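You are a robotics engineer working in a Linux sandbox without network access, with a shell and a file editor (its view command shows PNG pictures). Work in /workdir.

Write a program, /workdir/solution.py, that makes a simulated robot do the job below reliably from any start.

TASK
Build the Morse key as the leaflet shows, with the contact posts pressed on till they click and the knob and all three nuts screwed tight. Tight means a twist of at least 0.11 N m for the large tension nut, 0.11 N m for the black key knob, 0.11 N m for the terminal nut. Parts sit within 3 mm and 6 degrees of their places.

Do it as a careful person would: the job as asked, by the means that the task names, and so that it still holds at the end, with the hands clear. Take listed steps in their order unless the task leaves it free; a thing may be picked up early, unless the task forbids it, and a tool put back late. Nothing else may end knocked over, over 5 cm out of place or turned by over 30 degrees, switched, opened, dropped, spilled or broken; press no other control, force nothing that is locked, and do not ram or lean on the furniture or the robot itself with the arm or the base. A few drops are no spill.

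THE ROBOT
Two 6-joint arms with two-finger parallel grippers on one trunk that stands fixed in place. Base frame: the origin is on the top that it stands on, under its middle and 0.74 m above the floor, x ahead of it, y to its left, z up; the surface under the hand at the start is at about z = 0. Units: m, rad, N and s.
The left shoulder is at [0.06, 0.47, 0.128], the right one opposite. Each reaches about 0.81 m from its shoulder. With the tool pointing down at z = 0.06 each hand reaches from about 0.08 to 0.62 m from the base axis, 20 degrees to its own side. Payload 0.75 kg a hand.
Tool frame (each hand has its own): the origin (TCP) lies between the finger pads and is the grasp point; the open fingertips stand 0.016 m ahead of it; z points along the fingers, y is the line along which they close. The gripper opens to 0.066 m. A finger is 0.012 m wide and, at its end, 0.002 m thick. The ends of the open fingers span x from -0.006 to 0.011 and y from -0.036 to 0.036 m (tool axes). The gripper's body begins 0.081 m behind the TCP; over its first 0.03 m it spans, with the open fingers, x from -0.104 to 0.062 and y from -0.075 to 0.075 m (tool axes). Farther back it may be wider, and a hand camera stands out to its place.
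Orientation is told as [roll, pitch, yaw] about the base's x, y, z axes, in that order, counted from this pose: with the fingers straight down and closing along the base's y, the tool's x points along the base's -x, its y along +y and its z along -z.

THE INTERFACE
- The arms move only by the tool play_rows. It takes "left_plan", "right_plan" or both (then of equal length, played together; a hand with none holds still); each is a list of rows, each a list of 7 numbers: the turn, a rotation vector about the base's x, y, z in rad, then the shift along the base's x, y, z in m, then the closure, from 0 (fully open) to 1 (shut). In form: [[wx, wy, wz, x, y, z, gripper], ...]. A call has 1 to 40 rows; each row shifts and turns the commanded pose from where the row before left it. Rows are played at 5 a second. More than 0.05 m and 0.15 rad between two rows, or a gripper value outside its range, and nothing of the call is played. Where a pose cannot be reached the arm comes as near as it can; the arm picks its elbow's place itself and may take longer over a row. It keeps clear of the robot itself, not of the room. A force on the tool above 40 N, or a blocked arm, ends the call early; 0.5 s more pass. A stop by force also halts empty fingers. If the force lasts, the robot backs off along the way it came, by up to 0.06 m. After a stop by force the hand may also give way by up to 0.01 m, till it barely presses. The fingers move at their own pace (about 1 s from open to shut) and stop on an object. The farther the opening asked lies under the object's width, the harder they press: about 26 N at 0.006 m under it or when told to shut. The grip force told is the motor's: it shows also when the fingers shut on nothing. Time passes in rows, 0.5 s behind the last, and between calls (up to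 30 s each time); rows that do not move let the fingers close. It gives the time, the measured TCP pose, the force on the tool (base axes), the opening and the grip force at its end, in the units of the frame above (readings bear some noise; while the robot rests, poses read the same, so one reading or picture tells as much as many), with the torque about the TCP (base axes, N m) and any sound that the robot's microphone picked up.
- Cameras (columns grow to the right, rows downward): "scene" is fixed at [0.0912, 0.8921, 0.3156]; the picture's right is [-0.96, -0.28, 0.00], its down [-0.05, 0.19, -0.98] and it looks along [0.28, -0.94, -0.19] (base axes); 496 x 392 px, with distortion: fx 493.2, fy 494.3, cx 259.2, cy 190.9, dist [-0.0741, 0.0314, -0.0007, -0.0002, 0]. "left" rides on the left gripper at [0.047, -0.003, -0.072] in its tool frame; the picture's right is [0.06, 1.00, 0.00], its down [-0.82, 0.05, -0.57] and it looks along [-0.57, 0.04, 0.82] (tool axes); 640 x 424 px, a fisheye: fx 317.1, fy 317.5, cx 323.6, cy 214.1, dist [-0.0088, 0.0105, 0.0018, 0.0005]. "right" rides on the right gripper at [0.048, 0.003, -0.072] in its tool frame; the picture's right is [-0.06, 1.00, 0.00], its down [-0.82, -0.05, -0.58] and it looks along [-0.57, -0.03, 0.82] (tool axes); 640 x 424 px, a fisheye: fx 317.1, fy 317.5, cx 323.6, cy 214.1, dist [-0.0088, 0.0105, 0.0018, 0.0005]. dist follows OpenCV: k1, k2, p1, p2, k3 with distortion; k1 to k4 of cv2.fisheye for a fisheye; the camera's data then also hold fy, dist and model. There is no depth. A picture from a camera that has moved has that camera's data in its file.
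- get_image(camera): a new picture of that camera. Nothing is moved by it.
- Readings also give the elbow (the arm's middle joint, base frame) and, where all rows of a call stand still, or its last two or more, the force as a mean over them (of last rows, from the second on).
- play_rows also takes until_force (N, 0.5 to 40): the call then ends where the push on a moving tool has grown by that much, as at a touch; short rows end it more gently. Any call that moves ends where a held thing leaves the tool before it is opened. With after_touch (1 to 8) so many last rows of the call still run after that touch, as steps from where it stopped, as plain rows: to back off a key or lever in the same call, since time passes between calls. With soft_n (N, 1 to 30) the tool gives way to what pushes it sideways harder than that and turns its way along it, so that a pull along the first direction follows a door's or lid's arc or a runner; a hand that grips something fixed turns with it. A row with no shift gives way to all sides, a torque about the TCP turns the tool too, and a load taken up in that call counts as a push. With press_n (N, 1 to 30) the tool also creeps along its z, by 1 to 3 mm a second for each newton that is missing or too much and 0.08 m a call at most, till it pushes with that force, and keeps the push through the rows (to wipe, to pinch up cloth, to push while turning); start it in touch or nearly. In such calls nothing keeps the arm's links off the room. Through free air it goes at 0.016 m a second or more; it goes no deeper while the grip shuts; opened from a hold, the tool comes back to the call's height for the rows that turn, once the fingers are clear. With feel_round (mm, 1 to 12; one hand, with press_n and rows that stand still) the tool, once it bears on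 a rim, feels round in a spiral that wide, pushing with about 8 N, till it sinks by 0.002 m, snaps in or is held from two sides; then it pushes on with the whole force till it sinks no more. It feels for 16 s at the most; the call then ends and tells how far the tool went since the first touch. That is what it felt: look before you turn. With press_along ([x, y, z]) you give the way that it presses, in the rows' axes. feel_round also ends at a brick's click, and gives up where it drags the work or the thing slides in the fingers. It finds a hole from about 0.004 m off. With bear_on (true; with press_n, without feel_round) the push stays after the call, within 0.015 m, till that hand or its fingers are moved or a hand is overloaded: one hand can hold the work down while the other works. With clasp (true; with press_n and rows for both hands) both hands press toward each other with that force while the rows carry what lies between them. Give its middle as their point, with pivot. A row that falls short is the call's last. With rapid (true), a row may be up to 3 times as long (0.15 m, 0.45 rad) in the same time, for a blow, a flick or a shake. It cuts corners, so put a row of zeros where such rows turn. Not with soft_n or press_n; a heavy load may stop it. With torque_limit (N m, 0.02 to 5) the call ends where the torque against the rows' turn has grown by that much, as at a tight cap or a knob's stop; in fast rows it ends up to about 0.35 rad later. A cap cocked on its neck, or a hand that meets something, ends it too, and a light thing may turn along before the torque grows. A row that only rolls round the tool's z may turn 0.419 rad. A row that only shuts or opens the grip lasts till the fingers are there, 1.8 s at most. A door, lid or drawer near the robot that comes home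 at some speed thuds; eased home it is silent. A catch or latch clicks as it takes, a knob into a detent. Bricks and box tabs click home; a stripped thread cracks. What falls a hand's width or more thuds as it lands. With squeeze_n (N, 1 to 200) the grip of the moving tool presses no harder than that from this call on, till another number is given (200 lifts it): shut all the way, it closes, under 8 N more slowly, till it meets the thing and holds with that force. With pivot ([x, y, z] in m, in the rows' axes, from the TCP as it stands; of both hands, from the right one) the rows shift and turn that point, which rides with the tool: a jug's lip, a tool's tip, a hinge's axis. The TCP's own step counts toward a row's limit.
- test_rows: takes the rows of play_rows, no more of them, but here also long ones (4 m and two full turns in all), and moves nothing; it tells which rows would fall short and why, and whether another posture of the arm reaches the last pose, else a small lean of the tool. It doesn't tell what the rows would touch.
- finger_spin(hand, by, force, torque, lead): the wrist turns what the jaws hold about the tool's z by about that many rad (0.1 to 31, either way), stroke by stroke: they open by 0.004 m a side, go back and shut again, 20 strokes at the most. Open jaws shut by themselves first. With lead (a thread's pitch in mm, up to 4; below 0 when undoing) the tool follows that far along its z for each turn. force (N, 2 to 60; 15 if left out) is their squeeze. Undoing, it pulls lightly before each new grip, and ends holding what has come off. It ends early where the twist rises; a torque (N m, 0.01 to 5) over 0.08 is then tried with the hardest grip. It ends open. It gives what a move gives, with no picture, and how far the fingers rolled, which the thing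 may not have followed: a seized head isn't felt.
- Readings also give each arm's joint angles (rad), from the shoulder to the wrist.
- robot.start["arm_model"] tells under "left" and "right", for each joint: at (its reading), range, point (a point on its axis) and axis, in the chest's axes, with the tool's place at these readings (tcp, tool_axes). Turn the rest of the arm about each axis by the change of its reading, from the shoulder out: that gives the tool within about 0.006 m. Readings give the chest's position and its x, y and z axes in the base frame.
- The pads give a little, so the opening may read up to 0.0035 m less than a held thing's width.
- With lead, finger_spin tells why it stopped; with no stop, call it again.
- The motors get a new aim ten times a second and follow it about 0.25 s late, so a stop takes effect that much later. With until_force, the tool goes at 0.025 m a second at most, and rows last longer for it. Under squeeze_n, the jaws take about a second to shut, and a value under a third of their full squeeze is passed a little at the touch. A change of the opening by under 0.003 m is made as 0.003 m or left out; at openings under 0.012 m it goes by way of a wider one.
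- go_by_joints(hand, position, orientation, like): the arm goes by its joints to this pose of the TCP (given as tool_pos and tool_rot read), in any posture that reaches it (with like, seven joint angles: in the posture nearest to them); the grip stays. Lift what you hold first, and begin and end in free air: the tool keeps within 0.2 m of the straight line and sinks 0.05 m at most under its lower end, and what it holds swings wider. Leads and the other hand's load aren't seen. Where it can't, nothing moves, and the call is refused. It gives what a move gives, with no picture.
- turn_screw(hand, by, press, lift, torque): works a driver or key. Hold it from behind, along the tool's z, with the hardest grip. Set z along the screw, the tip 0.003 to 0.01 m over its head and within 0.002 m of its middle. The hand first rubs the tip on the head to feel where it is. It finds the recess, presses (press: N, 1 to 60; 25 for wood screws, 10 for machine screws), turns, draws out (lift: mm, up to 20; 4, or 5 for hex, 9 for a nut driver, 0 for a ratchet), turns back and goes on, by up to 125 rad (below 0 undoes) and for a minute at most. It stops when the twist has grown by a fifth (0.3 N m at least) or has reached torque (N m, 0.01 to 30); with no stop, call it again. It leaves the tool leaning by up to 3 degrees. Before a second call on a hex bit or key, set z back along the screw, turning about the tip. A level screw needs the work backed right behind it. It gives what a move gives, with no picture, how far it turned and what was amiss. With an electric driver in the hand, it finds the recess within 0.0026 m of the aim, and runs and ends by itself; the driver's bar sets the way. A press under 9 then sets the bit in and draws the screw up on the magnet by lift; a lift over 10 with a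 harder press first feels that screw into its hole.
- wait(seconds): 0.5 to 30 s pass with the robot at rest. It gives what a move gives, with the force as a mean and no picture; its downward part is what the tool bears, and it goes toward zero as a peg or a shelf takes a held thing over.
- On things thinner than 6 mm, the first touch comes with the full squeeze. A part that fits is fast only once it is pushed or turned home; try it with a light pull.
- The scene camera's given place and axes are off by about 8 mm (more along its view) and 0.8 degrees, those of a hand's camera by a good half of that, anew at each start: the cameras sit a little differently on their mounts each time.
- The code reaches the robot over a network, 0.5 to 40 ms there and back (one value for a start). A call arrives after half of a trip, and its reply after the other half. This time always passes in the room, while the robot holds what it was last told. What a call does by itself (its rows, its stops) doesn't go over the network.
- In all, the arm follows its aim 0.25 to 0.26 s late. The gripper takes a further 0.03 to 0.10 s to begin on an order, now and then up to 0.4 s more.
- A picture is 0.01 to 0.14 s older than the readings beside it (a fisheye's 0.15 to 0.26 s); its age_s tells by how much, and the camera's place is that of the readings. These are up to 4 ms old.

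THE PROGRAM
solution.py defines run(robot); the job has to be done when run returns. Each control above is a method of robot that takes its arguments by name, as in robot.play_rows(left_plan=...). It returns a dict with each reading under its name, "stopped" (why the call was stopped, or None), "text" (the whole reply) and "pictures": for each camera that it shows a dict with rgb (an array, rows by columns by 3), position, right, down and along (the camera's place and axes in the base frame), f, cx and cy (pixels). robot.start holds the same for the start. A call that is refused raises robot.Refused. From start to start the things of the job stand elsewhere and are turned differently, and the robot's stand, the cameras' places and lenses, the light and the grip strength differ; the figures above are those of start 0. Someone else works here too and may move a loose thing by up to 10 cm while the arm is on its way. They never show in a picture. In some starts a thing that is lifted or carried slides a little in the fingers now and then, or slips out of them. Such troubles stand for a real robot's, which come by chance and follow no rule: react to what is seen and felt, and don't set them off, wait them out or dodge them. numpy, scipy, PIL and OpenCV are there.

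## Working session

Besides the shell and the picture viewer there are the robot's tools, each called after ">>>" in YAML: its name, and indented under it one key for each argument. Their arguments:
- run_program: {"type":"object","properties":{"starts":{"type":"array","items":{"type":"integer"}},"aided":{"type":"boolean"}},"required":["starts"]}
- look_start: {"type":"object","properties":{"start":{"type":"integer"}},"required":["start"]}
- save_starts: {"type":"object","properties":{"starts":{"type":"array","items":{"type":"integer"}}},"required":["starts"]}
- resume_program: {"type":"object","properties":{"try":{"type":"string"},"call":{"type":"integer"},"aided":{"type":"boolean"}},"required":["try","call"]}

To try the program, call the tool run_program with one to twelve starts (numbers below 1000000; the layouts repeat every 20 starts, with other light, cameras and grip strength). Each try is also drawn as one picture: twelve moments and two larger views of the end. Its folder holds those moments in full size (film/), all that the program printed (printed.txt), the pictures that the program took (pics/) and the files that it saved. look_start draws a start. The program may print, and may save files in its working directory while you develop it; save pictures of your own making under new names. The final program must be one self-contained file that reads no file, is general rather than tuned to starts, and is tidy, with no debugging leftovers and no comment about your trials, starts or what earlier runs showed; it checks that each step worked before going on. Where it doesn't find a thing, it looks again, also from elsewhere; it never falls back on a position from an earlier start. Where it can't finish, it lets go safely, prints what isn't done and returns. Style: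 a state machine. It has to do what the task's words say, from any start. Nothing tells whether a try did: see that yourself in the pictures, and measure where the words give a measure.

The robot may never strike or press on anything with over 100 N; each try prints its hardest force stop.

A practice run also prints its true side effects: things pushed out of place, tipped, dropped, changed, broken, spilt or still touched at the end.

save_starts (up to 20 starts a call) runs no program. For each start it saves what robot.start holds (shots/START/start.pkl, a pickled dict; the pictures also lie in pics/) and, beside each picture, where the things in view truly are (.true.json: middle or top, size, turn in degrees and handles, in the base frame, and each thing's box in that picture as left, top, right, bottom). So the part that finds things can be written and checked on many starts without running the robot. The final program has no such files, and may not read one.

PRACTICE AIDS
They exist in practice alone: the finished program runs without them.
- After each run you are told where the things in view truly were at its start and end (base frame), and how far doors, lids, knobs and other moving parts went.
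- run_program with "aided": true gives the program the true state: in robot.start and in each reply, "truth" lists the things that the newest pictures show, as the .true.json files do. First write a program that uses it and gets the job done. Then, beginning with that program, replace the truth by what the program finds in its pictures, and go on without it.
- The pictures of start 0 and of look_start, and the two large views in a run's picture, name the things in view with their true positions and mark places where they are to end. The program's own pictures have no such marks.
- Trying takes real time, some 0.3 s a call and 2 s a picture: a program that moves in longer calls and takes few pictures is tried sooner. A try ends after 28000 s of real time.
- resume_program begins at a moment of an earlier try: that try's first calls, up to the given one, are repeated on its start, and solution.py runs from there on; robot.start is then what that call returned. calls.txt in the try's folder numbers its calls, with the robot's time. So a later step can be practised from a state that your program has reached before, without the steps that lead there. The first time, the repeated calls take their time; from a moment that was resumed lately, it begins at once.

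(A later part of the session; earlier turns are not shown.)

```bash
cd /workdir && ls && wc -l src/*.py && cat src/l_job.py
```

```text
built.py
dev
pics
runs
shots
solution.py
src
start0
tmp
   111 src/a_basics.py
   104 src/b_shapes.py
   156 src/c_vision.py
    67 src/d_arm.py
   125 src/e_kit.py
   340 src/f_hand.py
    69 src/g_scene.py
   291 src/h_parts.py
   115 src/i_room.py
   196 src/j_plan.py
   177 src/k_bench.py
   539 src/l_job.py
  2290 total
# --------------------------------------------------------------------------
# The job
# --------------------------------------------------------------------------

SIDES = {"left": 1, "right": -1}
OVERVIEWS = [(0.27, 0.22, 0.28), (0.22, 0.18, 0.34), (0.33, 0.2, 0.24)]
# Where each hand surveys its half of the board: x, y, yaw and the fingers' opening.
SURVEY = [(-0.13, 0.17, 0, OPEN), (-0.01, 0.17, 0, 0.04), (0.11, 0.17, 0, OPEN),
          (0, 0.07, -1.57, 0.02), (0, 0.19, -1.57, OPEN), (0, 0.31, -1.57, OPEN)]
SURVEY_SHIFTS = [(0, 0, 0.15), (0.02, 0.05, 0.13), (-0.02, -0.04, 0.17)]
MOST_SETBACKS, MOST_PASSES = 20, 14
TRIES_ASIDE = np.array([0 * X, 0 * X, X, -X, Y, -Y]) * 1.2 * MM
FINGERTIPS, SPINNING_PADS, TIGHTENING_PADS = np.array([(3.2, 0, 16), (0.7, 0, 12.5), (2, 0, 12.5)]) * MM
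ON_SEAT = np.array([1.5 * DEG, 1.5 * DEG, 2 * DEG, 0.7 * MM, 0.7 * MM, 1.5 * MM])
ON_THREAD = np.array([0.5 * DEG, 0.5 * DEG, 0.5 * DEG, MM, MM, 0.3 * MM])
ADVANCE, STROKE, PIECE, FREE_MARGIN = 0.8 * MM / math.tau, 2.8, 0.41, 7.0
TIGHT, SEATED, FREE_TWIST, HARDEST_PUSH = 0.11, 0.07, 0.04, 30.0
WELL_CENTRED, IN_PLACE = 1.3 * MM, 3 * MM


class State(enum.Enum):
    (LOCATE, SURVEY, CHOOSE, INSPECT, PLAN, PICK, CARRY, SET_DOWN, INSERT, CHECK, PRESS, APPROACH, SCREW, TIGHTEN,
     CENTRE, FINISH, RECOVER, GIVE_UP, END) = range(19)


class Job:
    """The state machine: each state is a method that returns the next state."""

    def __init__(self, robot):
        self.robot, self.calibration = robot, Calibration()
        self.hands = [Hand(robot, side, self.calibration) for side in SIDES]
        self.bench = Bench(self.calibration, self.hands)
        self.random = np.random.default_rng(0)
        self.state, self.surveys, self.overviews = State.LOCATE, 0, []
        self.hand = self.spot = self.move = self.held = self.trouble = None
        self.begin_step()

    def advance(self):
        if self.setbacks > MOST_SETBACKS and self.held is None:
            self.state = State.GIVE_UP
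        try:
            self.state = getattr(self, self.state.name.lower())()
        except Exception as error:
            self.state = self.mishap(error)

    def mishap(self, error):
        """The state to go on with after a refused call or a failed computation."""
        if self.state in (State.FINISH, State.GIVE_UP):
            return State.END
        if self.state is State.RECOVER:
            self.held, self.setbacks = None, MOST_SETBACKS
        return self.setback(f"was held up by an error: {error}", State.RECOVER)

    def begin_step(self):
        self.setbacks = self.setbacks_at_survey = self.passes = self.misses = self.doubts = self.nudges = 0
        self.height, self.tight = None, False
        self.turned, self.twists = 0.0, []
        for hand in self.hands:
            hand.clicked = False

    @property
    def done(self):
        return len(self.bench.fitted)

    @property
    def step(self):
        return STEPS[self.done]

    @property
    def kind(self):
        return self.step.kind

    def wanted(self):
        return [step.kind for step in STEPS[self.done:]]

    def on_pin(self):
        """The pose of the part once it has been put on its pin."""
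        return shifted(self.bench.seat(self.step), Z * self.height)

    def goal(self):
        """Where the part in hand is to go."""
        return self.bench.seat(self.step) @ self.move.goal if self.move.purpose == FIT else self.move.goal

    def clicked(self):
        return any(hand.clicked for hand in self.hands)

    def planner(self):
        return Planner(self.hands, self.bench.terrain(self.spot), self.kind, self.bench.seat(self.step), self.step.rise)

    def setback(self, trouble, state):
        self.trouble, self.setbacks = f"the {self.kind.name} {trouble}", self.setbacks + 1
        print(f"Setback: {self.trouble}.")
        return state

    def note_part(self, T):
        """Keep in mind where the part now is; with None, that it lies nowhere."""
        self.bench.spots = [spot for spot in self.bench.spots if spot is not self.spot]
        self.spot = None if T is None else Spot.of_part(self.kind, T)
        self.bench.spots += [self.spot] if self.spot else []

    def park(self, hand):
        place = self.calibration.robot() @ pose((0.27, SIDES[hand.side] * 0.42, 0.2), tool_axes())
        if norm(hand.tool[:3, 3] - place[:3, 3]) > 0.03:
            travel(hand, place, self.bench.terrain())

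    def use(self, hand):
        """Work with this hand from now on; the other gets out of the way."""
        if hand is not self.hand:
            self.park(self.hands[1 - self.hands.index(hand)])
        self.hand = hand
        return hand

    def hover(self, point, gap, rolls):
        """Bring the hand that reaches a point best upright over it, its last joint at the roomiest of these rolls."""
        terrain, options = self.bench.terrain(self.spot), []
        for hand in self.hands:
            tools = np.array([upright_tool(hand, point, roll) for roll in rolls]) @ pose(-PADS)
            costs = hand.strain(tools) + terrain.crowding(tools, *hand_points(gap)) + (hand is not self.hand)
            options.append((costs.min(), hand, tools[costs.argmin()]))
        _, hand, tool = min(options, key=lambda option: option[0])
        self.use(hand).aim_gap(gap)
        travel(hand, shifted(tool, Z * 0.016), self.bench.terrain())
        return hand

    def look_at(self, centre, wish, distance, hands):
        terrain = self.bench.terrain()
        hand, tool = outlook(hands, terrain, centre, wish, distance, self.hand)
        self.use(hand).aim_gap(OPEN)
        travel(hand, tool, terrain)
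        return self.bench.study(hand.picture())

    def follow_lever(self, view, part):
        if self.kind in (PLATE, KNOB):
            self.bench.follow_lever(view, [(self.kind.shape, part)])

    def look_at_held(self):
        """Measure the part in the fingers and its seat from one picture; tells whether the part was made out."""
        view = self.hand.picture()
        support, held = self.hand.fit_held(view, self.kind, self.held)
        if support > 0.33:
            self.held = held
        self.bench.study(view, [(self.kind.shape, self.hand.tool @ self.held)])
        if self.move.purpose == FIT:
            self.follow_lever(view, self.hand.tool @ self.held)
        return support > 0.33

    def let_go(self, clearance=0.0):
        """Open the fingers and draw them back over the part and over what it sits on."""
        self.hand.relax()
        self.hand.grip(self.move.width + NARROW)
        self.held = None
        self.hand.back_off(max(0.025, clearance))

    # ---- Finding things

    def locate(self):
        """Find the board from high above, and each camera's place on its hand."""
        x, y, z = OVERVIEWS[self.setbacks % len(OVERVIEWS)]
        self.calibration.begin((0, 0, 0))
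        for hand in sorted(self.hands, key=lambda hand: SIDES[hand.side] * hand.told[1, 3]):
            travel(hand, pose((x, SIDES[hand.side] * y, z), tool_axes()), Terrain([]))
        self.overviews = [hand.picture() for hand in self.hands]
        for hand, view in zip(self.hands, self.overviews):
            hand.fit_mount([view])
            view.camera = hand.tool @ hand.mount
            hand.mask_fingers(view)
        self.calibration.begin(locate_board(self.overviews))
        if not all([register(view) for view in self.overviews]):
            return self.setback("has no place, as the board was not found", State.LOCATE)
        self.bench.furnish()
        return State.SURVEY

    def survey(self):
        """Look over the whole table and take stock of the loose parts."""
        dx, dy, height = SURVEY_SHIFTS[self.surveys % len(SURVEY_SHIFTS)]
        terrain, views = self.bench.terrain(), list(self.overviews)
        for hand in sorted(self.hands, key=lambda hand: hand is not self.hand):
            side = SIDES[self.use(hand).side]
            for x, y, yaw, gap in SURVEY:
                hand.aim_gap(gap)
                travel(hand, pose((x + dx, side * (y + dy), height), tool_axes(side * yaw)), terrain)
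                views.append(hand.picture())
            if self.overviews:
                hand.fit_mount([view for view in views if view.hand is hand], (12, 6, 3))
        for view in views:
            view.hand.mask_fingers(view)
        for view in views * (2 if self.overviews else 1):
            register(view, self.bench.mounted())
        if self.overviews:
            self.bench.leaflet = find_leaflet(views)
        for view in views:
            self.bench.paint(view)
        self.bench.stray = self.kind if self.surveys else None
        self.bench.take_stock(views, set(self.wanted()))
        self.surveys, self.overviews, self.setbacks_at_survey = self.surveys + 1, [], self.setbacks
        return State.CHOOSE

    def choose(self):
        if self.done == len(STEPS):
            return State.FINISH
        if self.setbacks >= self.setbacks_at_survey + 4 and self.height is None:
            return State.SURVEY
        found = [spot for spot in self.bench.assign(self.wanted()) if spot and spot.kind is self.kind]
        self.spot = max(found, key=lambda spot: (spot.inspected, spot.fits[self.kind][0]), default=None)
        if self.spot is None:
            return self.setback("was not found", State.SURVEY if self.height is None else State.CHECK)
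        return State.PLAN if self.spot.inspected else State.INSPECT

    def inspect(self):
        """Make sure what the chosen thing is and how it lies, from close by and from two sides."""
        spot, views = self.spot, []
        distance = 0.056 + 0.8 * max(0, self.kind.radius - 0.02)
        across = heading(spot.direction + (math.pi / 2 if self.kind is LEVER else 0.5 * self.setbacks))
        for way in (1, -1):
            hands = [self.hand] if views else self.hands
            views.append(self.look_at(spot.centre, way * across + 1.1 * Z, distance, hands))
        if not self.bench.review(spot, views, set(self.wanted()), max(LEAST_SCORE, SURE_SCORE - 0.03 * self.setbacks)):
            self.note_part(None)
        return State.CHOOSE

    # ---- Moving a part

    def plan(self):
        self.passes += 1
        whim = lambda count: self.random.exponential(0.7 * self.setbacks, count)
        self.move = self.planner().plan(self.spot.pose, whim)
        if self.move.hand is None or self.passes > MOST_PASSES:
            self.spot.inspected = False
            return self.setback("could not be brought to its place", State.CHOOSE)
        return State.PICK

    def pick(self):
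        move, kind = self.move, self.kind
        hand = self.use(move.hand)
        hand.aim_gap(move.width + move.gap)
        self.spot.inspected = False
        if not travel(hand, backed_off(move.part @ move.hold, 0.03), self.bench.terrain()):
            return self.setback("could not be reached", State.CHOOSE)
        score, part = confirm(self.bench.study(hand.picture()), kind, move.part)
        if score < max(LEAST_SCORE, (SAME_SHARE - 0.12 * self.doubts) * self.spot.fits[kind][0]):
            self.doubts += 1
            return self.setback("was not where it had been seen", State.CHOOSE)
        grasp = part @ move.hold
        hand.drive(hand.line(backed_off(grasp, 0.004), 0.009))
        if hand.settle(grasp, PADS, across=0.7 * MM, height=0.7 * MM, tilt=1.2 * DEG) < 3.5 * MM:
            hand.grip(0)
        if not hand.holds(move.width):
            hand.grip(move.width + move.gap)
            hand.back_off(0.03)
            return self.setback("could not be gripped", State.CHOOSE)
        self.held, self.height = between_fingers(kind, inverse(hand.tool) @ part), None
        self.misses = self.doubts = 0
        self.note_part(None)
        hand.back_off(0.015)
        return State.CARRY

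    def carry(self):
        """Bring the part over its goal; if it sits otherwise in the fingers than planned, plan anew."""
        hand, move = self.hand, self.move
        over = shifted(self.goal() @ inverse(self.held), Z * (0.012 + self.step.rise * (move.purpose == FIT)))
        load = apply(self.held, self.kind.points)
        arrived = hand.holds(move.width) and travel(hand, over, self.bench.terrain(), load)
        if not hand.holds(move.width):
            self.held = None
            hand.back_off(0.02)
            return self.setback("slipped from the fingers", State.SURVEY)
        seen = self.look_at_held()
        change = step_between(pose(PADS), self.held @ move.hold @ pose(PADS))
        if move.purpose == FIT and not (seen and arrived):
            return self.reroute("could not be lined up over its pin", False)
        if (norm(change[:3]) > 7 * DEG or norm(change[3:]) > 0.004 or not arrived) and self.setbacks <= MOST_SETBACKS:
            return self.reroute("slid in the fingers", seen)
        return State.INSERT if move.purpose == FIT else State.SET_DOWN

    def reroute(self, trouble, may_fit):
        """Find another goal for the part in hand; with none, it is put down as planned or back where it was."""
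        old, move = self.move, self.move._replace(hold=inverse(self.held))
        self.move = self.planner().plan_on(move, may_fit)
        if self.move.hand is None:
            goal = (old.part if old.purpose == FIT else old.goal) @ old.hold @ self.held
            sunk = BOARD_TOP - apply(goal, self.kind.shape.corners)[:, 2].min()
            self.move = move._replace(goal=shifted(goal, Z * max(0, sunk)), purpose=LAY)
        return self.setback(trouble, State.CARRY)

    def set_down(self):
        hand, goal = self.hand, self.goal()
        tool = goal @ inverse(self.held)
        hand.drive(hand.line(shifted(tool, Z * 0.004), 0.005))
        hand.settle(shifted(tool, Z * 0.003), PADS, across=2 * MM, height=1.5 * MM, tilt=1.2 * DEG, tries=3)
        hand.dip(shifted(tool, -Z * MM), 2)
        shift = (hand.tool @ self.held - goal)[:3, 3] * (1, 1, 0)
        self.let_go()
        self.note_part(shifted(goal, shift + Z * (BOARD_TOP - apply(goal, self.kind.shape.corners)[:, 2].min())))
        self.spot.inspected = self.move.purpose == STAND and not self.setbacks
        return State.CHOOSE

    # ---- Fitting a part

    def insert(self):
        """Set the part's hole over the pin's tip, enter it, and lower the part to its seat or to the thread."""
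        hand, step = self.hand, self.step
        aside = hand.tool[:3, :3] @ TRIES_ASIDE[self.misses % len(TRIES_ASIDE)] * (1, 1, 0)
        tool_at = lambda height: shifted(self.goal() @ inverse(self.held), aside + Z * height)
        hand.drive(hand.line(tool_at(step.rise + 0.004), 0.005))
        hand.settle(tool_at(step.rise + 0.003), self.held[:3, 3], across=MM, height=1.5 * MM, tries=3)
        self.look_at_held()
        on_tip = tool_at(step.rise)
        hand.settle(hand.raised(on_tip, 0.0025), self.held[:3, 3], height=1.2 * MM)
        hand.dip(shifted(on_tip, -Z * 0.004), 2)
        for radius in (0.003, 0.0042):
            if not hand.stopped and hand.above(on_tip) > -2 * MM:
                hand.stir(radius)
        deep = self.ease_on(on_tip) if self.kind is PLATE else hand.above(on_tip) < -2 * MM
        entered = deep and norm(((hand.tool - on_tip) @ self.held)[:2, 3]) < 4 * MM
        if entered and self.kind is PLATE:
            hand.lower(tool_at(0.004))
        elif entered and self.kind is LEVER:
            hand.lower(tool_at(-0.5 * MM), 4, MM, 4.5 * DEG)
            entered = hand.above(tool_at(0)) < 0.015
        elif entered:
            hand.lower(tool_at(step.thread - 0.5 * MM), 4)
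        self.calibration.doubt_base()
        if not entered and hand.holds(self.kind.width):
            self.misses += 1
            hand.drive(hand.line(tool_at(step.rise + 0.008), 0.005))
            self.look_at_held()
            if self.misses >= (2 if self.kind is LEVER else len(TRIES_ASIDE)) or self.setbacks > MOST_SETBACKS:
                return self.reroute("did not go onto its pin", False)
            return self.setback("did not go onto its pin", State.INSERT)
        self.height, self.turned = step.thread, 0.0
        self.note_part(self.on_pin())
        if self.kind is POST and hand.holds(POST.width):
            self.bear_down(tool_at(0))
        self.let_go(step.rise - step.thread - self.kind.heights[0] + 0.016)
        return State.CHECK

    def ease_on(self, on_tip):
        """Let the plate down step by step till it is well on its stud; if it has missed, the loose lever rocks."""
        hand = self.hand
        for _ in range(4):
            screens = [(PLATE.shape, hand.tool @ self.held)]
            sunk = self.bench.stud_sunk(self.bench.study(hand.picture(), screens), screens)
            if hand.above(on_tip) + sunk < -4.5 * MM:
                return True
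            if sunk > 2 * MM or hand.stopped:
                break
            hand.dip(shifted(hand.tool, -Z * 0.003), 2)
        return False

    def sight(self, around):
        """The edges' support and the pose of the part on its pin, from one picture taken aslant."""
        kind, expected = self.kind, self.on_pin()
        toward_camera = unit((self.hand.tool @ self.hand.mount - expected)[:3, 3] * (1, 1, 0))
        wish = about(2, around) @ (expected[:3, 1] if kind is LEVER else toward_camera) + Z
        hands = self.hands if around else [self.hand]
        view = self.look_at(apply(expected, kind.middle), wish, 0.06 + 0.5 * kind.radius, hands)
        self.follow_lever(view, expected)
        seat = self.bench.seat(self.step)
        starts = [self.on_pin()] + [shifted(seat, Z * height) for height in np.arange(0, self.step.rise + 0.003, 0.003)]
        if kind is LEVER:
            starts += [seat @ pose(Z * 0.009, about(1, pitch * DEG)) for pitch in (-13, 13)]
        trials = [fit_part([view], kind, start, ON_SEAT, (7, 3), self.bench.mounted()) for start in starts]
        part, _, support = max(trials, key=lambda trial: trial[2] + 0.08 * (trial is trials[0]))
        return support, part

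    def check(self):
        """See how the part sits on its pin, in doubt from a second side too, and go on with what it still needs."""
        step, kind = self.step, self.kind
        self.note_part(self.on_pin())
        support, part = self.sight(0.9 * self.setbacks * (kind is not LEVER))
        if support < 0.5 or abs(part[2, 3] - self.on_pin()[2, 3]) > 2 * MM:
            support, part = max((support, part), self.sight(2.2), key=lambda sighting: sighting[0])
        if support < 0.4:
            self.note_part(None)
            return self.setback("was not seen on its pin", State.SURVEY)
        if abs(part[2, 3] - self.on_pin()[2, 3]) > 2 * MM:
            self.height, self.tight = max(0.0, part[2, 3] - self.bench.seat(step)[2, 3]), False
        self.note_part(part)
        if kind is POST and not self.clicked():
            return self.setback("did not click", State.PRESS)
        if step.thread and not self.tight:
            return State.APPROACH
        if self.height > 2.5 * MM:
            return self.setback("does not sit down on its seat", State.PLAN)
        if kind is KNOB and self.bench.lever_aside() > (WELL_CENTRED if self.nudges < 3 else IN_PLACE):
            return self.setback("stays off its place", State.CENTRE) if self.nudges else State.CENTRE
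        self.note_part(None)
        self.bench.add_fitted(step, part)
        self.begin_step()
        return State.CHOOSE

    def press(self):
        """Press the post home with the shut fingertips."""
        hand = self.hover(apply(self.on_pin(), Z * (POST.height + 0.003)), 0, (-2, -1, 0, 1, 2))
        self.bench.study(hand.picture())
        top = shifted(hand.tool, apply(self.on_pin(), Z * POST.height) - apply(hand.tool, FINGERTIPS))
        hand.drive(hand.line(shifted(top, Z * 0.007), 0.006))
        hand.settle(hand.raised(top, 0.005), FINGERTIPS, height=1.5 * MM)
        hand.dip(top)
        self.bear_down(top)
        hand.relax()
        hand.back_off(0.025)
        return State.CHECK

    def bear_down(self, home):
        """Push ever harder, till the post clicks or the fingers slide off."""
        hand = self.hand
        for _ in range(12):
            if not (self.clicked() or hand.stopped or hand.above(home) < -0.003 or hand.lift > HARDEST_PUSH):
                hand.push(4.5)
        self.calibration.doubt_base()

    # ---- Screwing

    def approach(self):
        self.hover(apply(self.on_pin(), Z * self.kind.heights[0]), self.kind.width + ROOMY, [-STROKE])
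        return State.SCREW

    def take_hold(self, roll, pads):
        """Grip the threaded part at this point of the pads, with the wrist's last joint at roll."""
        hand, kind = self.hand, self.kind
        hand.roll(roll - hand.q[5])
        view = self.bench.study(hand.picture(), [(kind.shape, self.on_pin())])
        self.follow_lever(view, self.on_pin())
        part, _, support = fit_part([view], kind, self.on_pin(), ON_THREAD, (10, 5, 3), self.bench.mounted())
        grip = apply(part if support > 0.35 else self.on_pin(), Z * kind.heights[0])
        tool = upright_tool(hand, grip, roll) @ pose(-pads)
        if hand.settle(tool, pads, across=0.6 * MM, tilt=1.2 * DEG) > 2.5 * MM:
            hand.settle(tool, pads, across=MM, height=2 * MM, tilt=2 * DEG)
        miss = apply(tool, pads) - apply(hand.tool, pads)
        if norm(miss[:2]) < 2.2 * MM and abs(miss[2]) < 3 * MM:
            hand.grip(0)
        self.calibration.doubt_base()
        return hand.holds(kind.width, 1.9 * MM)

    def release(self):
        self.hand.grip(self.kind.width + ROOMY)
        self.hand.relax()

    def stop_screwing(self, trouble):
        self.release()
        self.hand.back_off(0.025)
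        return self.setback(trouble, State.CHECK)

    def twist(self, by):
        """Turn the gripped part; returns the twist that it took beyond the wrist's own friction."""
        before = self.hand.q[5]
        self.hand.roll(by)
        self.turned += self.hand.q[5] - before
        self.height = max(0.0, min(self.height, self.step.thread) - ADVANCE * (self.hand.q[5] - before))
        return self.hand.twist - FREE_TWIST

    def screw(self):
        """One stroke: at one go where the thread surely runs free, else in pieces, feeling for the seat."""
        hand, thread, seated = self.hand, self.step.thread, False
        if self.turned > thread / ADVANCE + 3 * math.tau:
            self.turned -= 2 * math.tau
            return self.stop_screwing("did not come to its seat")
        if not self.take_hold(-STROKE, SPINNING_PADS):
            return self.stop_screwing("could not be gripped for screwing")
        if self.height > thread - ADVANCE * math.tau:
            hand.dip(shifted(hand.tool, -Z * (0.002 + max(0, self.height - thread))))
        while hand.q[5] < STROKE - 0.1 and not (seated or hand.stopped) and hand.holds(self.kind.width):
            to_go = thread / ADVANCE - self.turned
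            self.twists = [self.twist(min(STROKE - hand.q[5], max(PIECE, to_go - FREE_MARGIN)))]
            seated = self.twists[0] > (SEATED if to_go < math.pi else 2 * SEATED)
        if hand.stopped:
            return self.stop_screwing("jammed")
        self.release()
        return State.TIGHTEN if seated else State.SCREW

    def tighten(self):
        """One short stroke with a fresh grip. The twist reads unsteadily, so its two highest readings count."""
        hand = self.hand
        if not self.take_hold(min(hand.q[5], STROKE - PIECE), TIGHTENING_PADS):
            return self.stop_screwing("could not be gripped for tightening")
        self.twists.append(self.twist(PIECE))
        self.release()
        strokes, twist = len(self.twists) - 1, np.mean(sorted(self.twists)[-2:])
        self.tight = twist > TIGHT + np.interp(strokes, (1, 2, 9), (0.12, 0.045, 0.02))
        if self.tight:
            print(f"The {self.kind.name} is tight: {twist:.2f} N m after {self.turned / math.tau:.1f} turns.")
            self.height = 0.0
            hand.back_off(0.025)
            return State.CHECK
        if strokes > 1 and np.mean(self.twists) < 0.8 * SEATED:
            return State.SCREW
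        return State.TIGHTEN if strokes < 12 else self.stop_screwing("could not be made tight")

    # ---- Ending

    def centre(self):
        """Take out the lever's play: the fingers shut on the knob from left and right of where it ought to be."""
        hand = self.hand
        grips = np.array([self.step.place @ hold_at(Z * KNOB.heights[0], 0, yaw) for yaw in (0, math.pi)])
        grip = grips[hand.strain(self.calibration.base() @ grips).argmin()]
        hand.aim_gap(KNOB.width + ROOMY)
        travel(hand, shifted(self.calibration.base() @ grip, Z * 0.016), self.bench.terrain())
        self.bench.study(hand.picture(), [(KNOB.shape, self.on_pin())])
        if hand.settle(self.calibration.base() @ grip, PADS, across=0.4 * MM, height=1.5 * MM) < 2.5 * MM:
            hand.grip(0)
        self.calibration.doubt_base()
        self.release()
        hand.back_off(0.025)
        self.nudges += 1
        return State.CHECK

    def finish(self):
        self.park(self.hand)
        print("The Morse key is built.")
        return State.END

    def recover(self):
        """Put a held part down right where it is, draw the hand back and look round afresh."""
        hand = self.hand
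        if self.held is not None:
            points = apply(hand.tool @ self.held, self.kind.points)
            hand.lower(shifted(hand.tool, Z * (self.bench.terrain().under(points) - points[:, 2]).max()))
            self.let_go()
        elif hand is not None:
            hand.grip(hand.gap + NARROW)
            hand.back_off(0.03)
        if self.bench.room is None:
            return State.LOCATE
        return State.SURVEY if self.height is None else State.CHECK

    def give_up(self):
        """Draw the hands away, which hold nothing by now, and tell what is left."""
        print(f"Not done: {', '.join(kind.name for kind in self.wanted())} ({self.trouble}).")
        if self.hand is not None:
            self.hand.back_off(0.03)
            self.park(self.hand)
        return State.END


def run(robot):
    job = Job(robot)
    while job.state is not State.END:
        job.advance()
```

```bash
cd /workdir && cat src/f_hand.py src/k_bench.py
```

```text
# --------------------------------------------------------------------------
# Where the hands truly are: a filter over the arms' errors, fed by pictures of the kit
# --------------------------------------------------------------------------

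ROBOT_PLACE, BASE_PLACE = slice(0, 3), slice(3, 6)
OFFSETS, SHIFT, BENDS, TIP, LOCAL = slice(0, 6), slice(6, 9), slice(9, 11), slice(11, 14), slice(14, 20)
LOCAL_SPREAD = np.r_[[0.18 * DEG] * 3, [0.6 * MM] * 3]
ARM_SPREAD = np.r_[np.array([1.0, 1.2, 1.5, 2.0, 2.5, 2.5]) * DEG, [1.5 * MM] * 3, 0.001, 0.004, [MM] * 3, LOCAL_SPREAD]
BASE_SPREAD = np.array([2.5 * MM, 2.5 * MM, 1.5 * DEG])
LOCAL_RANGE = 0.6


class Calibration:
    """The places of robot and base on the board, and each arm's joint offsets, bending, fingertip and local error."""

    def __init__(self):
        self.own = {"left": 6 + np.arange(20), "right": 26 + np.arange(20)}
        self.seen_at = {"left": np.zeros(6), "right": np.zeros(6)}
        self.begin((0, 0, 0))

    def begin(self, board):
        """Start afresh from the board's rough place in the robot's frame."""
        self.numbers = np.r_[inverse(flat_pose(board))[:2, 3], -board[2], np.zeros(3 + 2 * len(ARM_SPREAD))]
        self.cover = np.diag(np.square(np.r_[25 * MM, 25 * MM, 3 * DEG, BASE_SPREAD, ARM_SPREAD, ARM_SPREAD]))

    def robot(self):
        return flat_pose(self.numbers[ROBOT_PLACE])

    def base(self):
        return flat_pose(self.numbers[BASE_PLACE])

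    def doubt_base(self):
        """Base and board stand loose, so any touch may have shifted them."""
        self.cover[:6, :6] += np.diag(np.r_[BASE_SPREAD / 6, BASE_SPREAD] ** 2)

    def nearness(self, hand, q):
        return math.exp(-norm(q - self.seen_at[hand.side]) / LOCAL_RANGE)

    def true_angles(self, hand, q):
        own = self.numbers[self.own[hand.side]]
        true = q + own[OFFSETS]
        true[..., 1:3] += own[BENDS] * hand.arm.loads(q)
        return true

    def tool(self, hand, q):
        own = self.numbers[self.own[hand.side]]
        T = self.robot() @ shifted(hand.arm.forward(self.true_angles(hand, q))[0], own[SHIFT]) @ pose(own[TIP])
        return moved(T, own[LOCAL] * self.nearness(hand, q))

    def rough_angles(self, hand, T):
        """The joint readings for one pose or many, leaving the local error aside."""
        own = self.numbers[self.own[hand.side]]
        true = hand.arm.backward(shifted(inverse(self.robot()) @ T @ pose(-own[TIP]), -own[SHIFT]))
        return 2 * true - self.true_angles(hand, true)

    def angles(self, hand, T):
        """The joint readings at which the tool truly has this pose."""
        local = self.numbers[self.own[hand.side]][LOCAL] * self.nearness(hand, self.rough_angles(hand, T))
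        return self.rough_angles(hand, moved(T, -local))

    def expect(self, hand, q):
        """Carry the local error over to this posture; return how tool and base depend on all numbers."""
        own = self.own[hand.side]
        keep = np.ones(len(self.numbers))
        keep[own[LOCAL]] = share = self.nearness(hand, q)
        self.numbers *= keep
        self.cover *= np.outer(keep, keep)
        self.cover[own[LOCAL], own[LOCAL]] += (1.02 - share ** 2) * LOCAL_SPREAD ** 2
        self.seen_at[hand.side] = q
        R = self.robot()[:3, :3]
        T, J = hand.arm.forward(self.true_angles(hand, q))
        J = np.vstack([R @ J[:3], R @ J[3:]])
        H = np.zeros((9, len(self.numbers)))
        H[3:5, :2], H[:6, 2], H[6:, BASE_PLACE] = np.eye(2), np.r_[Z, np.cross(Z, R @ T[:3, 3])], np.eye(3)
        shifts = np.eye(6)[:, 3:] @ R
        H[:6, own] = np.c_[J, shifts, J[:, 1:3] * hand.arm.loads(q), shifts @ T[:3, :3], np.eye(6)]
        return H

    def learn(self, H, step, cover):
        """Take in that tool and base lay by step from where they were expected, known to within cover."""
        expected = H @ self.cover @ H.T
        gain = self.cover @ H.T @ np.linalg.inv(expected)
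        self.numbers += gain @ step
        self.cover -= gain @ (expected - cover) @ gain.T
        self.cover = (self.cover + self.cover.T) / 2


# --------------------------------------------------------------------------
# A hand: moving it in spite of its joints' friction, and its camera
# --------------------------------------------------------------------------

OPEN = 0.066
ROW_TURN, ROW_ROLL, ROW_SHIFT, MOST_ROWS = 0.145, 0.41, 0.045, 40
JITTER = np.array([1, 2, 2, 1.8, 3, 3]) * 1e-3
PADS = np.array([1.5, 0, 13]) * MM
HELD_SPREAD = np.r_[np.array([1.5, 4, 1.5]) * DEG, np.array([0.6, 0.7, 0.6, 2, 1.5]) * MM]
TOUCH = 12.0
JOINT_CHOICES = [np.flatnonzero([n >> j & 1 for j in range(6)]) for n in range(64)]


def backed_off(tool, by):
    """The tool drawn back as nearly upward as it can go while the fingers slide past what lies between them."""
    closing = tool[..., :3, 1]
    return shifted(tool, by * unit(Z - closing * closing[..., 2:]))


class Hand:
    def __init__(self, robot, side, calibration):
        self.robot, self.side, self.calibration = robot, side, calibration
        self.arm = Arm(robot.start, side)
        self.slack = np.zeros(6)
        self.closure, self.white, self.clicked, self.resting = 0.0, None, False, True
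        self.read(robot.start)
        self.mount = inverse(self.told) @ View(robot.start["pictures"][side]).told

    def listen(self, reply):
        self.clicked |= bool(re.search("heard:.*(click|snap)", reply.get("text", "")))
        return reply

    def read(self, reply):
        get = lambda name: reply[f"{self.side}_{name}"]
        self.stopped, self.gap, self.lift = reply.get("stopped"), get("finger_gap"), get("ft_force")[2]
        self.told = pose(get("tool_pos"), Rotation.from_euler("xyz", get("tool_rot")).as_matrix() @ TOOL_DOWN)
        self.twist = -np.array(get("torque")) @ self.told[:3, 2]
        coarse = self.arm.angles(get("joint angles"))
        T, J = self.arm.forward(coarse)
        weighted = J.T * np.array([1, 1, 1, 60, 60, 60])
        self.q = coarse + np.linalg.solve(weighted @ J + 0.3 * np.eye(6), weighted @ step_between(T, self.told))

    @property
    def tool(self):
        return self.calibration.tool(self, self.q)

    def angles(self, T):
        return self.calibration.angles(self, T)

    def play(self, aims):
        """Play the rows between successive aims of the joints."""
        poses = [self.arm.forward(aim)[0] for aim in aims]
        rows = []
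        for a, b in zip(poses, poses[1:]):
            step = step_between(a, b)
            rolling = norm(np.cross(step[:3], a[:3, 2])) < 1e-6 and norm(step[3:]) < 1e-6
            most_turn = ROW_ROLL if rolling else ROW_TURN
            count = math.ceil(max(norm(step[:3]) / most_turn, norm(step[3:]) / ROW_SHIFT, 1e-9))
            rows += [[float(x) for x in step / count] + [self.closure]] * count
        for first in range(0, len(rows), MOST_ROWS):
            self.read(self.listen(self.robot.play_rows(**{f"{self.side}_plan": rows[first:first + MOST_ROWS]})))
            if self.stopped:
                break
        self.resting = not self.stopped and norm(np.array(rows)[-2:, :6]) < 1e-6

    def drive(self, path, rest=1, take_up=1.0, touching=False):
        """Follow a path of joint readings; a moving joint's aim leads by its friction, an idle one's is centred.

        Where the tool is touching, what it falls short by is kept in mind as a push. Tells whether it ran to the end.
        """
        began = last = self.q
        aims = [last + self.arm.sag(last) + self.slack]
        for q in path:
            slack = take_up * np.clip((q - last) / 3e-4, -1, 1) * self.arm.play(q)
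            aims.append(q + self.arm.sag(q) + slack)
            last = q
        self.play(aims + [aims[-1]] * rest)
        self.slack = slack + last - self.q
        if self.stopped:
            self.slack = -self.arm.sag(self.q)
        elif not touching and self.lift < TOUCH:
            play, way = self.arm.play(self.q), np.sign(self.q - began)
            if len(path) > 1:
                way = np.where(way == np.sign(last - path[-2]), way, 0)
            trust = np.clip(np.abs(self.q - began) / JITTER / 4 - 0.2, 0, 0.8) * np.abs(way)
            self.slack = (1 - trust) * np.clip(self.slack, -play, play) + trust * way * play
        return not self.stopped

    def strain(self, tools):
        """How awkward each of these tool poses is for the arm; infinite where it cannot take it."""
        q = self.calibration.rough_angles(self, tools)
        bent = self.calibration.true_angles(self, q)[..., 2] > LOWEST_ANGLES[2]
        possible = bent & ((q > LOWEST_ANGLES) & (q < HIGHEST_ANGLES)).all(-1)
        excess = np.stack([(0.95 - q[..., 2]) / 0.13, (0.7 - q[..., 4]) / 0.35, (q[..., 4] - 1.8) / 0.25,
                           np.abs(q[..., 3]) / 1.6, np.abs(q[..., 5]) / 5])
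        return np.where(possible, np.square(excess.clip(0)).sum(0), np.inf)

    def correction(self, goal, point, tolerance):
        """The small joint step toward a pose that least suffers from friction, and the error it is to mend."""
        T = self.tool
        arm = T[:3, :3] @ point
        error = np.r_[step_between(T, goal)[:3], apply(goal, point) - apply(T, point)] / tolerance
        R = self.calibration.robot()[:3, :3]
        J = self.arm.forward(self.calibration.true_angles(self, self.q))[1]
        J = np.vstack([R @ J[:3], R @ J[3:] - skew(arm) @ R @ J[:3]]) / tolerance[:, None]
        play, best = self.arm.play(self.q), (np.inf, None)
        for joints in JOINT_CHOICES:
            step, effects = np.zeros(6), J[:, joints].T
            step[joints] = np.linalg.solve(effects @ effects.T + 50 * np.eye(len(joints)), effects @ error)
            doubt = (0.8 * JITTER + 0.08 * np.abs(np.sign(step) * play - self.slack)) * (step != 0)
            cost = np.square(J @ step - error).sum() + np.square(J * doubt).sum()
            if cost < best[0] and (len(joints) or np.abs(error).max() < 1):
                best = (cost, step)
        return best[1], error

    def settle(self, goal, point, across=0.5 * MM, height=1.0 * MM, tilt=0.8 * DEG, tries=7):
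        """Bring a point that rides with the tool onto its place in the goal pose; returns how far off it stays."""
        tolerance = np.array([tilt, tilt, tilt, across, across, height])
        for _ in range(tries):
            step, error = self.correction(goal, point, tolerance)
            if np.abs(error).max() < 1:
                break
            self.drive([self.q + (0.7 if np.abs(error).max() < 3 else 1) * step], take_up=0.9)
            if self.stopped or self.lift > TOUCH + 2:
                self.relax()
                break
        return norm(apply(goal, point) - apply(self.tool, point))

    def line(self, goal, pace=0.02):
        """Joint readings along the straight way to a pose."""
        start = self.tool
        step = step_between(start, goal)
        count = math.ceil(max(norm(step[3:]) / pace, norm(step[:3]) / (3 * pace), 1e-9))
        return [self.angles(moved(start, step * (k + 1) / count)) for k in range(count)]

    def above(self, goal):
        return self.tool[2, 3] - goal[2, 3]

    def offset(self, changes):
        """Lead the joints' aims through these changes, whatever push they hold already."""
        aims = self.q + self.arm.sag(self.q) + self.slack + np.vstack([np.zeros(6), changes])
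        self.play(aims)
        self.slack = (self.q if self.stopped else aims[-1]) - self.q - self.arm.sag(self.q)

    def push(self, force):
        """Lean the joints' aims so that the tool bears straight down with so much more force."""
        self.offset([-force * self.arm.forward(self.q)[1][5] / STIFFNESS])

    def stir(self, radius):
        """Lead the aim once round a level circle by the wrist alone, which leaves the push as it is."""
        level = self.arm.forward(self.q)[1][3:5, 3:5]
        turns = np.linalg.solve(level, circle(radius, 0 * Z, count=10)[:, :2].T).T
        self.offset(np.pad(np.vstack([turns, turns[0], (0, 0)]), ((0, 0), (3, 1))))

    def roll(self, by):
        self.offset(np.outer(np.linspace(0, by, math.ceil(abs(by) / ROW_ROLL + 1e-9) + 1)[1:], np.eye(6)[5]))

    def swung(self, q, rise):
        """The joint readings that raise the tool by a turn of the shoulder alone."""
        return q + np.eye(6)[1] * rise / self.arm.forward(q)[1][5, 1]

    def raised(self, T, rise):
        """The pose from which a dip by so much ends at T."""
        return self.calibration.tool(self, self.swung(self.angles(T), rise))

    def dip(self, goal, force=0):
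        """Sink the last millimetres by the shoulder alone, so that the tool does not skid where it is held up."""
        way = self.above(goal)
        self.drive(np.linspace(self.q, self.swung(self.q, -way), 2 + int(abs(way) / 0.002))[1:], touching=True)
        self.insist(goal, force)

    def lower(self, goal, force=0, pace=0.004, sway=0.0):
        """Go straight down to a pose, rolling to and fro by sway."""
        path = np.array(self.line(goal, pace))
        to_go = np.arange(len(path))[::-1]
        path[:, 5] += sway * np.sin(to_go * math.pi / 3) * np.minimum(1, to_go / 6)
        self.drive(path, touching=True)
        self.insist(goal, force)

    def insist(self, goal, force):
        """While the tool stays above a pose, push harder by up to this force."""
        for _ in range(round(force / 2)):
            if not self.stopped and self.above(goal) > MM:
                self.push(2)

    def relax(self):
        self.drive([self.q])

    def back_off(self, by):
        self.drive(self.line(backed_off(self.tool, by), 0.012))

    def aim_gap(self, gap):
        self.closure = float(np.clip(1 - gap / OPEN, 0, 1))

    def pause(self):
        self.offset(np.zeros(6))

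    def grip(self, gap):
        self.aim_gap(gap)
        self.pause()

    def holds(self, width, give=0.0045):
        return self.closure == 1 and -give < self.gap - width < 0.0025

    def finger_poses(self, gap):
        """The fingers' shapes with their poses in the camera's frame."""
        return [(FINGERS[side], inverse(self.mount) @ pose(Y * side * gap / 2)) for side in (-1, 1)]

    def picture(self):
        """Pictures lag behind the readings, so the hand has to be at rest for one."""
        if not self.resting:
            self.pause()
        view = View(self.listen(self.robot.get_image(camera=self.side))["pictures"][self.side])
        view.camera = self.tool @ self.mount
        view.hand, view.q, view.gap = self, self.q, self.gap
        return view

    def mask_fingers(self, view):
        for shape, local in self.finger_poses(view.gap):
            for solid in shape.solids:
                outline = cv2.convexHull(np.round(view.pixels(apply(local, solid.edges[:, 0]))).astype(np.int32))
                cv2.fillConvexPoly(view.free, outline, 0)
        view.free = cv2.erode(view.free, np.ones((5, 5), np.uint8))

    def fit_mount(self, views, spans=(45, 20, 8, 3)):
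        """Find the camera's true place on the hand from the fingers' outlines."""
        cases = [(view, FINGERS[side], pose(Y * side * view.gap / 2)) for view in views for side in (-1, 1)]
        points = FINGERS[1].edges[:, 0]
        blade = (np.arange(len(points)) < len(FINGERS[1].solids[0].edges)) & (points[:, 2] > -0.045)
        chosen = blade & ((points[:, 0] < 0) | (points[:, 2] > -0.026))
        place = lambda x: [inverse(moved(self.mount, x)) @ finger for _, _, finger in cases]
        probe = lambda poses, span: [Probes(view, shape, local, span, darker_inside, chosen=chosen)
                                     for (view, shape, _), local in zip(cases, poses)]
        step, _, support = adjust(probe, place, np.zeros(6), np.r_[[0.5 * DEG] * 3, [5 * MM] * 3], spans)
        self.mount = moved(self.mount, step)
        return np.concatenate(support).mean()

    def fit_held(self, view, kind, held):
        """The edges' support and the pose of the held part in the tool's frame; it may have slid down or swung."""
        pads, camera, fingers = pose(PADS), inverse(self.mount), self.finger_poses(view.gap)
        down, sight = -self.tool[2, :3] * (1, 0, 1), unit(apply(held, kind.middle) - self.mount[:3, 3])
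        moved_by = lambda x: shifted(moved(pads, x[:6]), x[6] * down) @ inverse(pads) @ held
        place = lambda x: [camera @ shifted(moved_by(x), x[7] * sight)]
        probe = lambda poses, span: [Probes(view, kind.shape, poses[0], span, any_contrast, fingers)]
        best = (-1.0, held)
        for swing, slide in [(0, 0), (0, 4), (15, 0), (-15, 0), (15, 4), (-15, 4), (32, 2), (-32, 2)]:
            start = np.r_[Y * swing * DEG, 0, 0, 0, slide * MM, 0]
            step, _, support = adjust(probe, place, start, HELD_SPREAD, (14, 8, 4))
            score = support[0].sum() / (len(support[0]) + 3) - 0.04 * bool(swing or slide) - 0.003 * abs(swing)
            best = max(best, (score, moved_by(step)), key=lambda option: option[0])
            if best[0] > 0.58:
                break
        return best
# --------------------------------------------------------------------------
# What is known about the things on the table
# --------------------------------------------------------------------------

LEAST_SCORE, SURE_SCORE, SAME_SHARE = 0.3, 0.5, 0.75
LEVER_PLAY = np.array([0.5 * DEG, 0.4 * DEG, 2 * DEG, 0.7 * MM, 0.7 * MM, 0.3 * MM])


class Spot:
    """Something loose on the table, with its best pose and score as each kind of part of its paint."""

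    def __init__(self, paint):
        self.paint, self.centre, self.direction = paint, None, 0.0
        self.fits, self.kind, self.inspected = {}, None, False

    @property
    def pose(self):
        return self.fits[self.kind][1]

    def judge(self, views, kinds, terrain, least):
        """Tells whether it may be one of these kinds."""
        fits = {kind: recognise(views, kind, self.centre, self.direction, terrain, self.fits.get(kind, ())[1:])
                for kind in kinds if kind.paint == self.paint}
        fits = {kind: fit for kind, fit in fits.items() if fit[0] > least}
        if fits:
            self.fits, self.kind = fits, max(fits, key=lambda kind: fits[kind][0])
        return bool(fits)

    def move_to(self, points):
        way = np.linalg.eigh(np.cov(points[:, :2].T))[1][:, 1]
        self.centre, self.direction = points.mean(0), math.atan2(way[1], way[0])

    def settle_as(self, kind):
        """Take the pose found for this kind as the spot's own."""
        T = self.fits[kind][1]
        way = T[:3, 2] if kind.round else T[:3, 0]
        self.kind, self.centre = kind, apply(T, kind.middle)
        if abs(way[2]) < 0.9:
            self.direction = math.atan2(way[1], way[0])

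    @classmethod
    def of_part(cls, kind, T):
        spot = cls(kind.paint)
        spot.fits = {kind: (1.0, T)}
        spot.settle_as(kind)
        return spot


class Bench:
    def __init__(self, calibration, hands):
        self.calibration, self.hands = calibration, hands
        self.leaflet, self.lever_play = flat_pose((BOARD_HALF[0] + 0.02, 0, 0)), np.eye(4)
        self.spots, self.fitted, self.clutter = [], [], []
        self.room, self.stray = None, None

    def surroundings(self):
        shoulders = [self.calibration.robot() @ pose(hand.arm.shoulder * (1, 1, 0)) for hand in self.hands]
        return [(LEAFLET, self.leaflet), (LABEL, np.eye(4))] + [(SHOULDER, T) for T in shoulders]

    def furnish(self):
        still = [(shape, np.eye(4)) for shape in [BOARD, FIXTURES] + self.clutter]
        self.room = Terrain(still + self.surroundings() + [(TRUNK, self.calibration.robot())])

    def seat(self, step):
        return self.calibration.base() @ (self.lever_play if step.with_lever else np.eye(4)) @ step.place

    def mounted(self):
        """The shapes of the fitted parts, with their poses."""
        return [(step.kind.shape, self.seat(step)) for step in self.fitted]

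    def ground(self):
        return Terrain([(BASE, self.calibration.base())], self.room)

    def terrain(self, without=None):
        key = [(shape, self.calibration.base()) for shape in (BASE, FITTINGS)] + self.mounted()
        return Terrain(key + [(spot.kind.shape, spot.pose) for spot in self.spots if spot is not without], self.room)

    def study(self, view, screens=()):
        """Measure a picture's camera pose and sort its paints."""
        view.hand.mask_fingers(view)
        register(view, self.mounted() + list(screens))
        self.paint(view)
        return view

    def paint(self, view):
        white = board_tone(view)
        view.hand.white = view.hand.white if white is None else white
        base = self.calibration.base()
        known = self.surroundings() + [(FITTINGS, base), (MARKINGS, base)] + self.mounted()
        sort_paints(view, view.hand.white, known, base)

    def fit_lever(self, view, screens, T, yaw=0.0):
        """The edges' support and the pose of the fitted lever, expected at T and first tried turned by yaw."""
        kind = LEVER_WITH_PLATE if any(step.kind is PLATE for step in self.fitted) else LEVER
        screens = screens + [(step.kind.shape, self.seat(step)) for step in self.fitted if not step.with_lever]
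        found, _, support = fit_part([view], kind, T, LEVER_PLAY, (8, 5, 3), screens, np.r_[Z * yaw, 0, 0, 0])
        return support, found

    def follow_lever(self, view, screens):
        """The fitted lever has some play, so its pose is measured anew."""
        base, place = self.calibration.base(), LEVER_STEP.place
        trials = [self.fit_lever(view, screens, base @ place, yaw * DEG) for yaw in (0, -3, 3)]
        support, found = max(trials, key=lambda trial: trial[0])
        if support > 0.35:
            self.lever_play = inverse(base) @ found @ inverse(place)

    def lever_aside(self):
        """How far the lever's play has taken its stud to one side."""
        return abs(apply(self.lever_play, np.r_[KEY_STUD, 0] * MM)[1])

    def stud_sunk(self, view, screens):
        """How far the lever's stud is pressed down; without its nut, the lever rocks on the front post."""
        heel, pitches = pose(X * LEVER_HEEL * MM), np.arange(0, 17, 2) * DEG
        rocked = self.seat(LEVER_STEP) @ heel @ pose(R=about(1, -pitches)) @ inverse(heel)
        supports = [self.fit_lever(view, screens, T)[0] for T in rocked]
        return (LEVER_HEEL - LEVER_STUD) * MM * pitches[np.argmax(supports)]

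    def on_base(self, points):
        return (np.abs(apply(inverse(self.calibration.base()), points)[..., :2]) < BASE_HALF).all(-1)

    def blobs(self, views, ground):
        """The base's top is searched only while a part has gone astray."""
        return find_blobs(views, ground, lambda points: ~self.on_base(points) | (self.stray is not None))

    def review(self, spot, views, kinds, least):
        """Judge a spot again from close views; tells whether a part is still there."""
        ground = self.ground()
        near = [points for paint, points in self.blobs(views, ground) if paint == spot.paint and len(points) < 1600
                and np.linalg.norm((points - spot.centre)[:, :2], axis=1).min() < 0.012]
        if near:
            points = min(near, key=lambda points: norm((points.mean(0) - spot.centre)[:2]))
            if norm((points.mean(0) - spot.centre)[:2]) > 0.006 or spot.kind is LEVER:
                spot.move_to(points)
        spot.inspected = bool(near) and spot.judge(views, kinds, ground, least)
        if spot.inspected:
            spot.settle_as(spot.kind)
            self.spots = [other for other in self.spots if other is spot or norm(other.centre - spot.centre) > 0.008]
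        return spot.inspected

    def take_stock(self, views, kinds):
        """Find all loose parts of these kinds; large things of a part's paint are kept as clutter."""
        self.spots, self.clutter = [], []
        self.furnish()
        ground = self.ground()
        for paint, points in sorted(self.blobs(views, ground), key=lambda blob: -len(blob[1])):
            spot = Spot(paint)
            spot.move_to(points)
            likely = [self.stray] if self.on_base(spot.centre) else kinds
            if len(points) > 800:
                outline = cv2.convexHull(np.float32(points[:, :2] / MM))[:, 0]
                if paint != GREY:
                    self.clutter.append(Shape([Solid(np.insert(outline, 2, 0, 1), np.insert(outline, 2, 70, 1), 50)]))
            elif all(likely) and not self.on_lever(spot) and spot.judge(views, likely, ground, LEAST_SCORE):
                self.spots.append(spot)
        self.furnish()

    def add_fitted(self, step, T):
        if step.kind is LEVER:
            self.lever_play = inverse(self.calibration.base()) @ T @ inverse(step.place)
        self.fitted.append(step)
        self.spots, self.stray = [spot for spot in self.spots if not self.on_base(spot.centre)], None

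    def on_lever(self, spot):
        """Whether a spot is only the loose lever's axle or stud."""
        steel = grid(LEVER_AXLE, (-12, 12), 5).tolist() + [np.array([LEVER_STUD, 0, 15]) * MM]
        return any(np.linalg.norm((apply(s.pose, steel) - spot.centre)[:, :2], axis=1).min() < 0.009
                   for s in self.spots if s.kind is LEVER)

    def assign(self, kinds):
        """Share the spots out among the parts still wanted; returns the spots of each part or None."""
        scores = np.array([[spot.fits.get(kind, (LEAST_SCORE,))[0] for spot in self.spots] for kind in kinds])
        found = [None] * len(kinds)
        for k, i in zip(*linear_sum_assignment(scores, maximize=True)):
            if scores[k, i] > LEAST_SCORE:
                found[k] = self.spots[i]
                found[k].settle_as(kinds[k])
        return found
```

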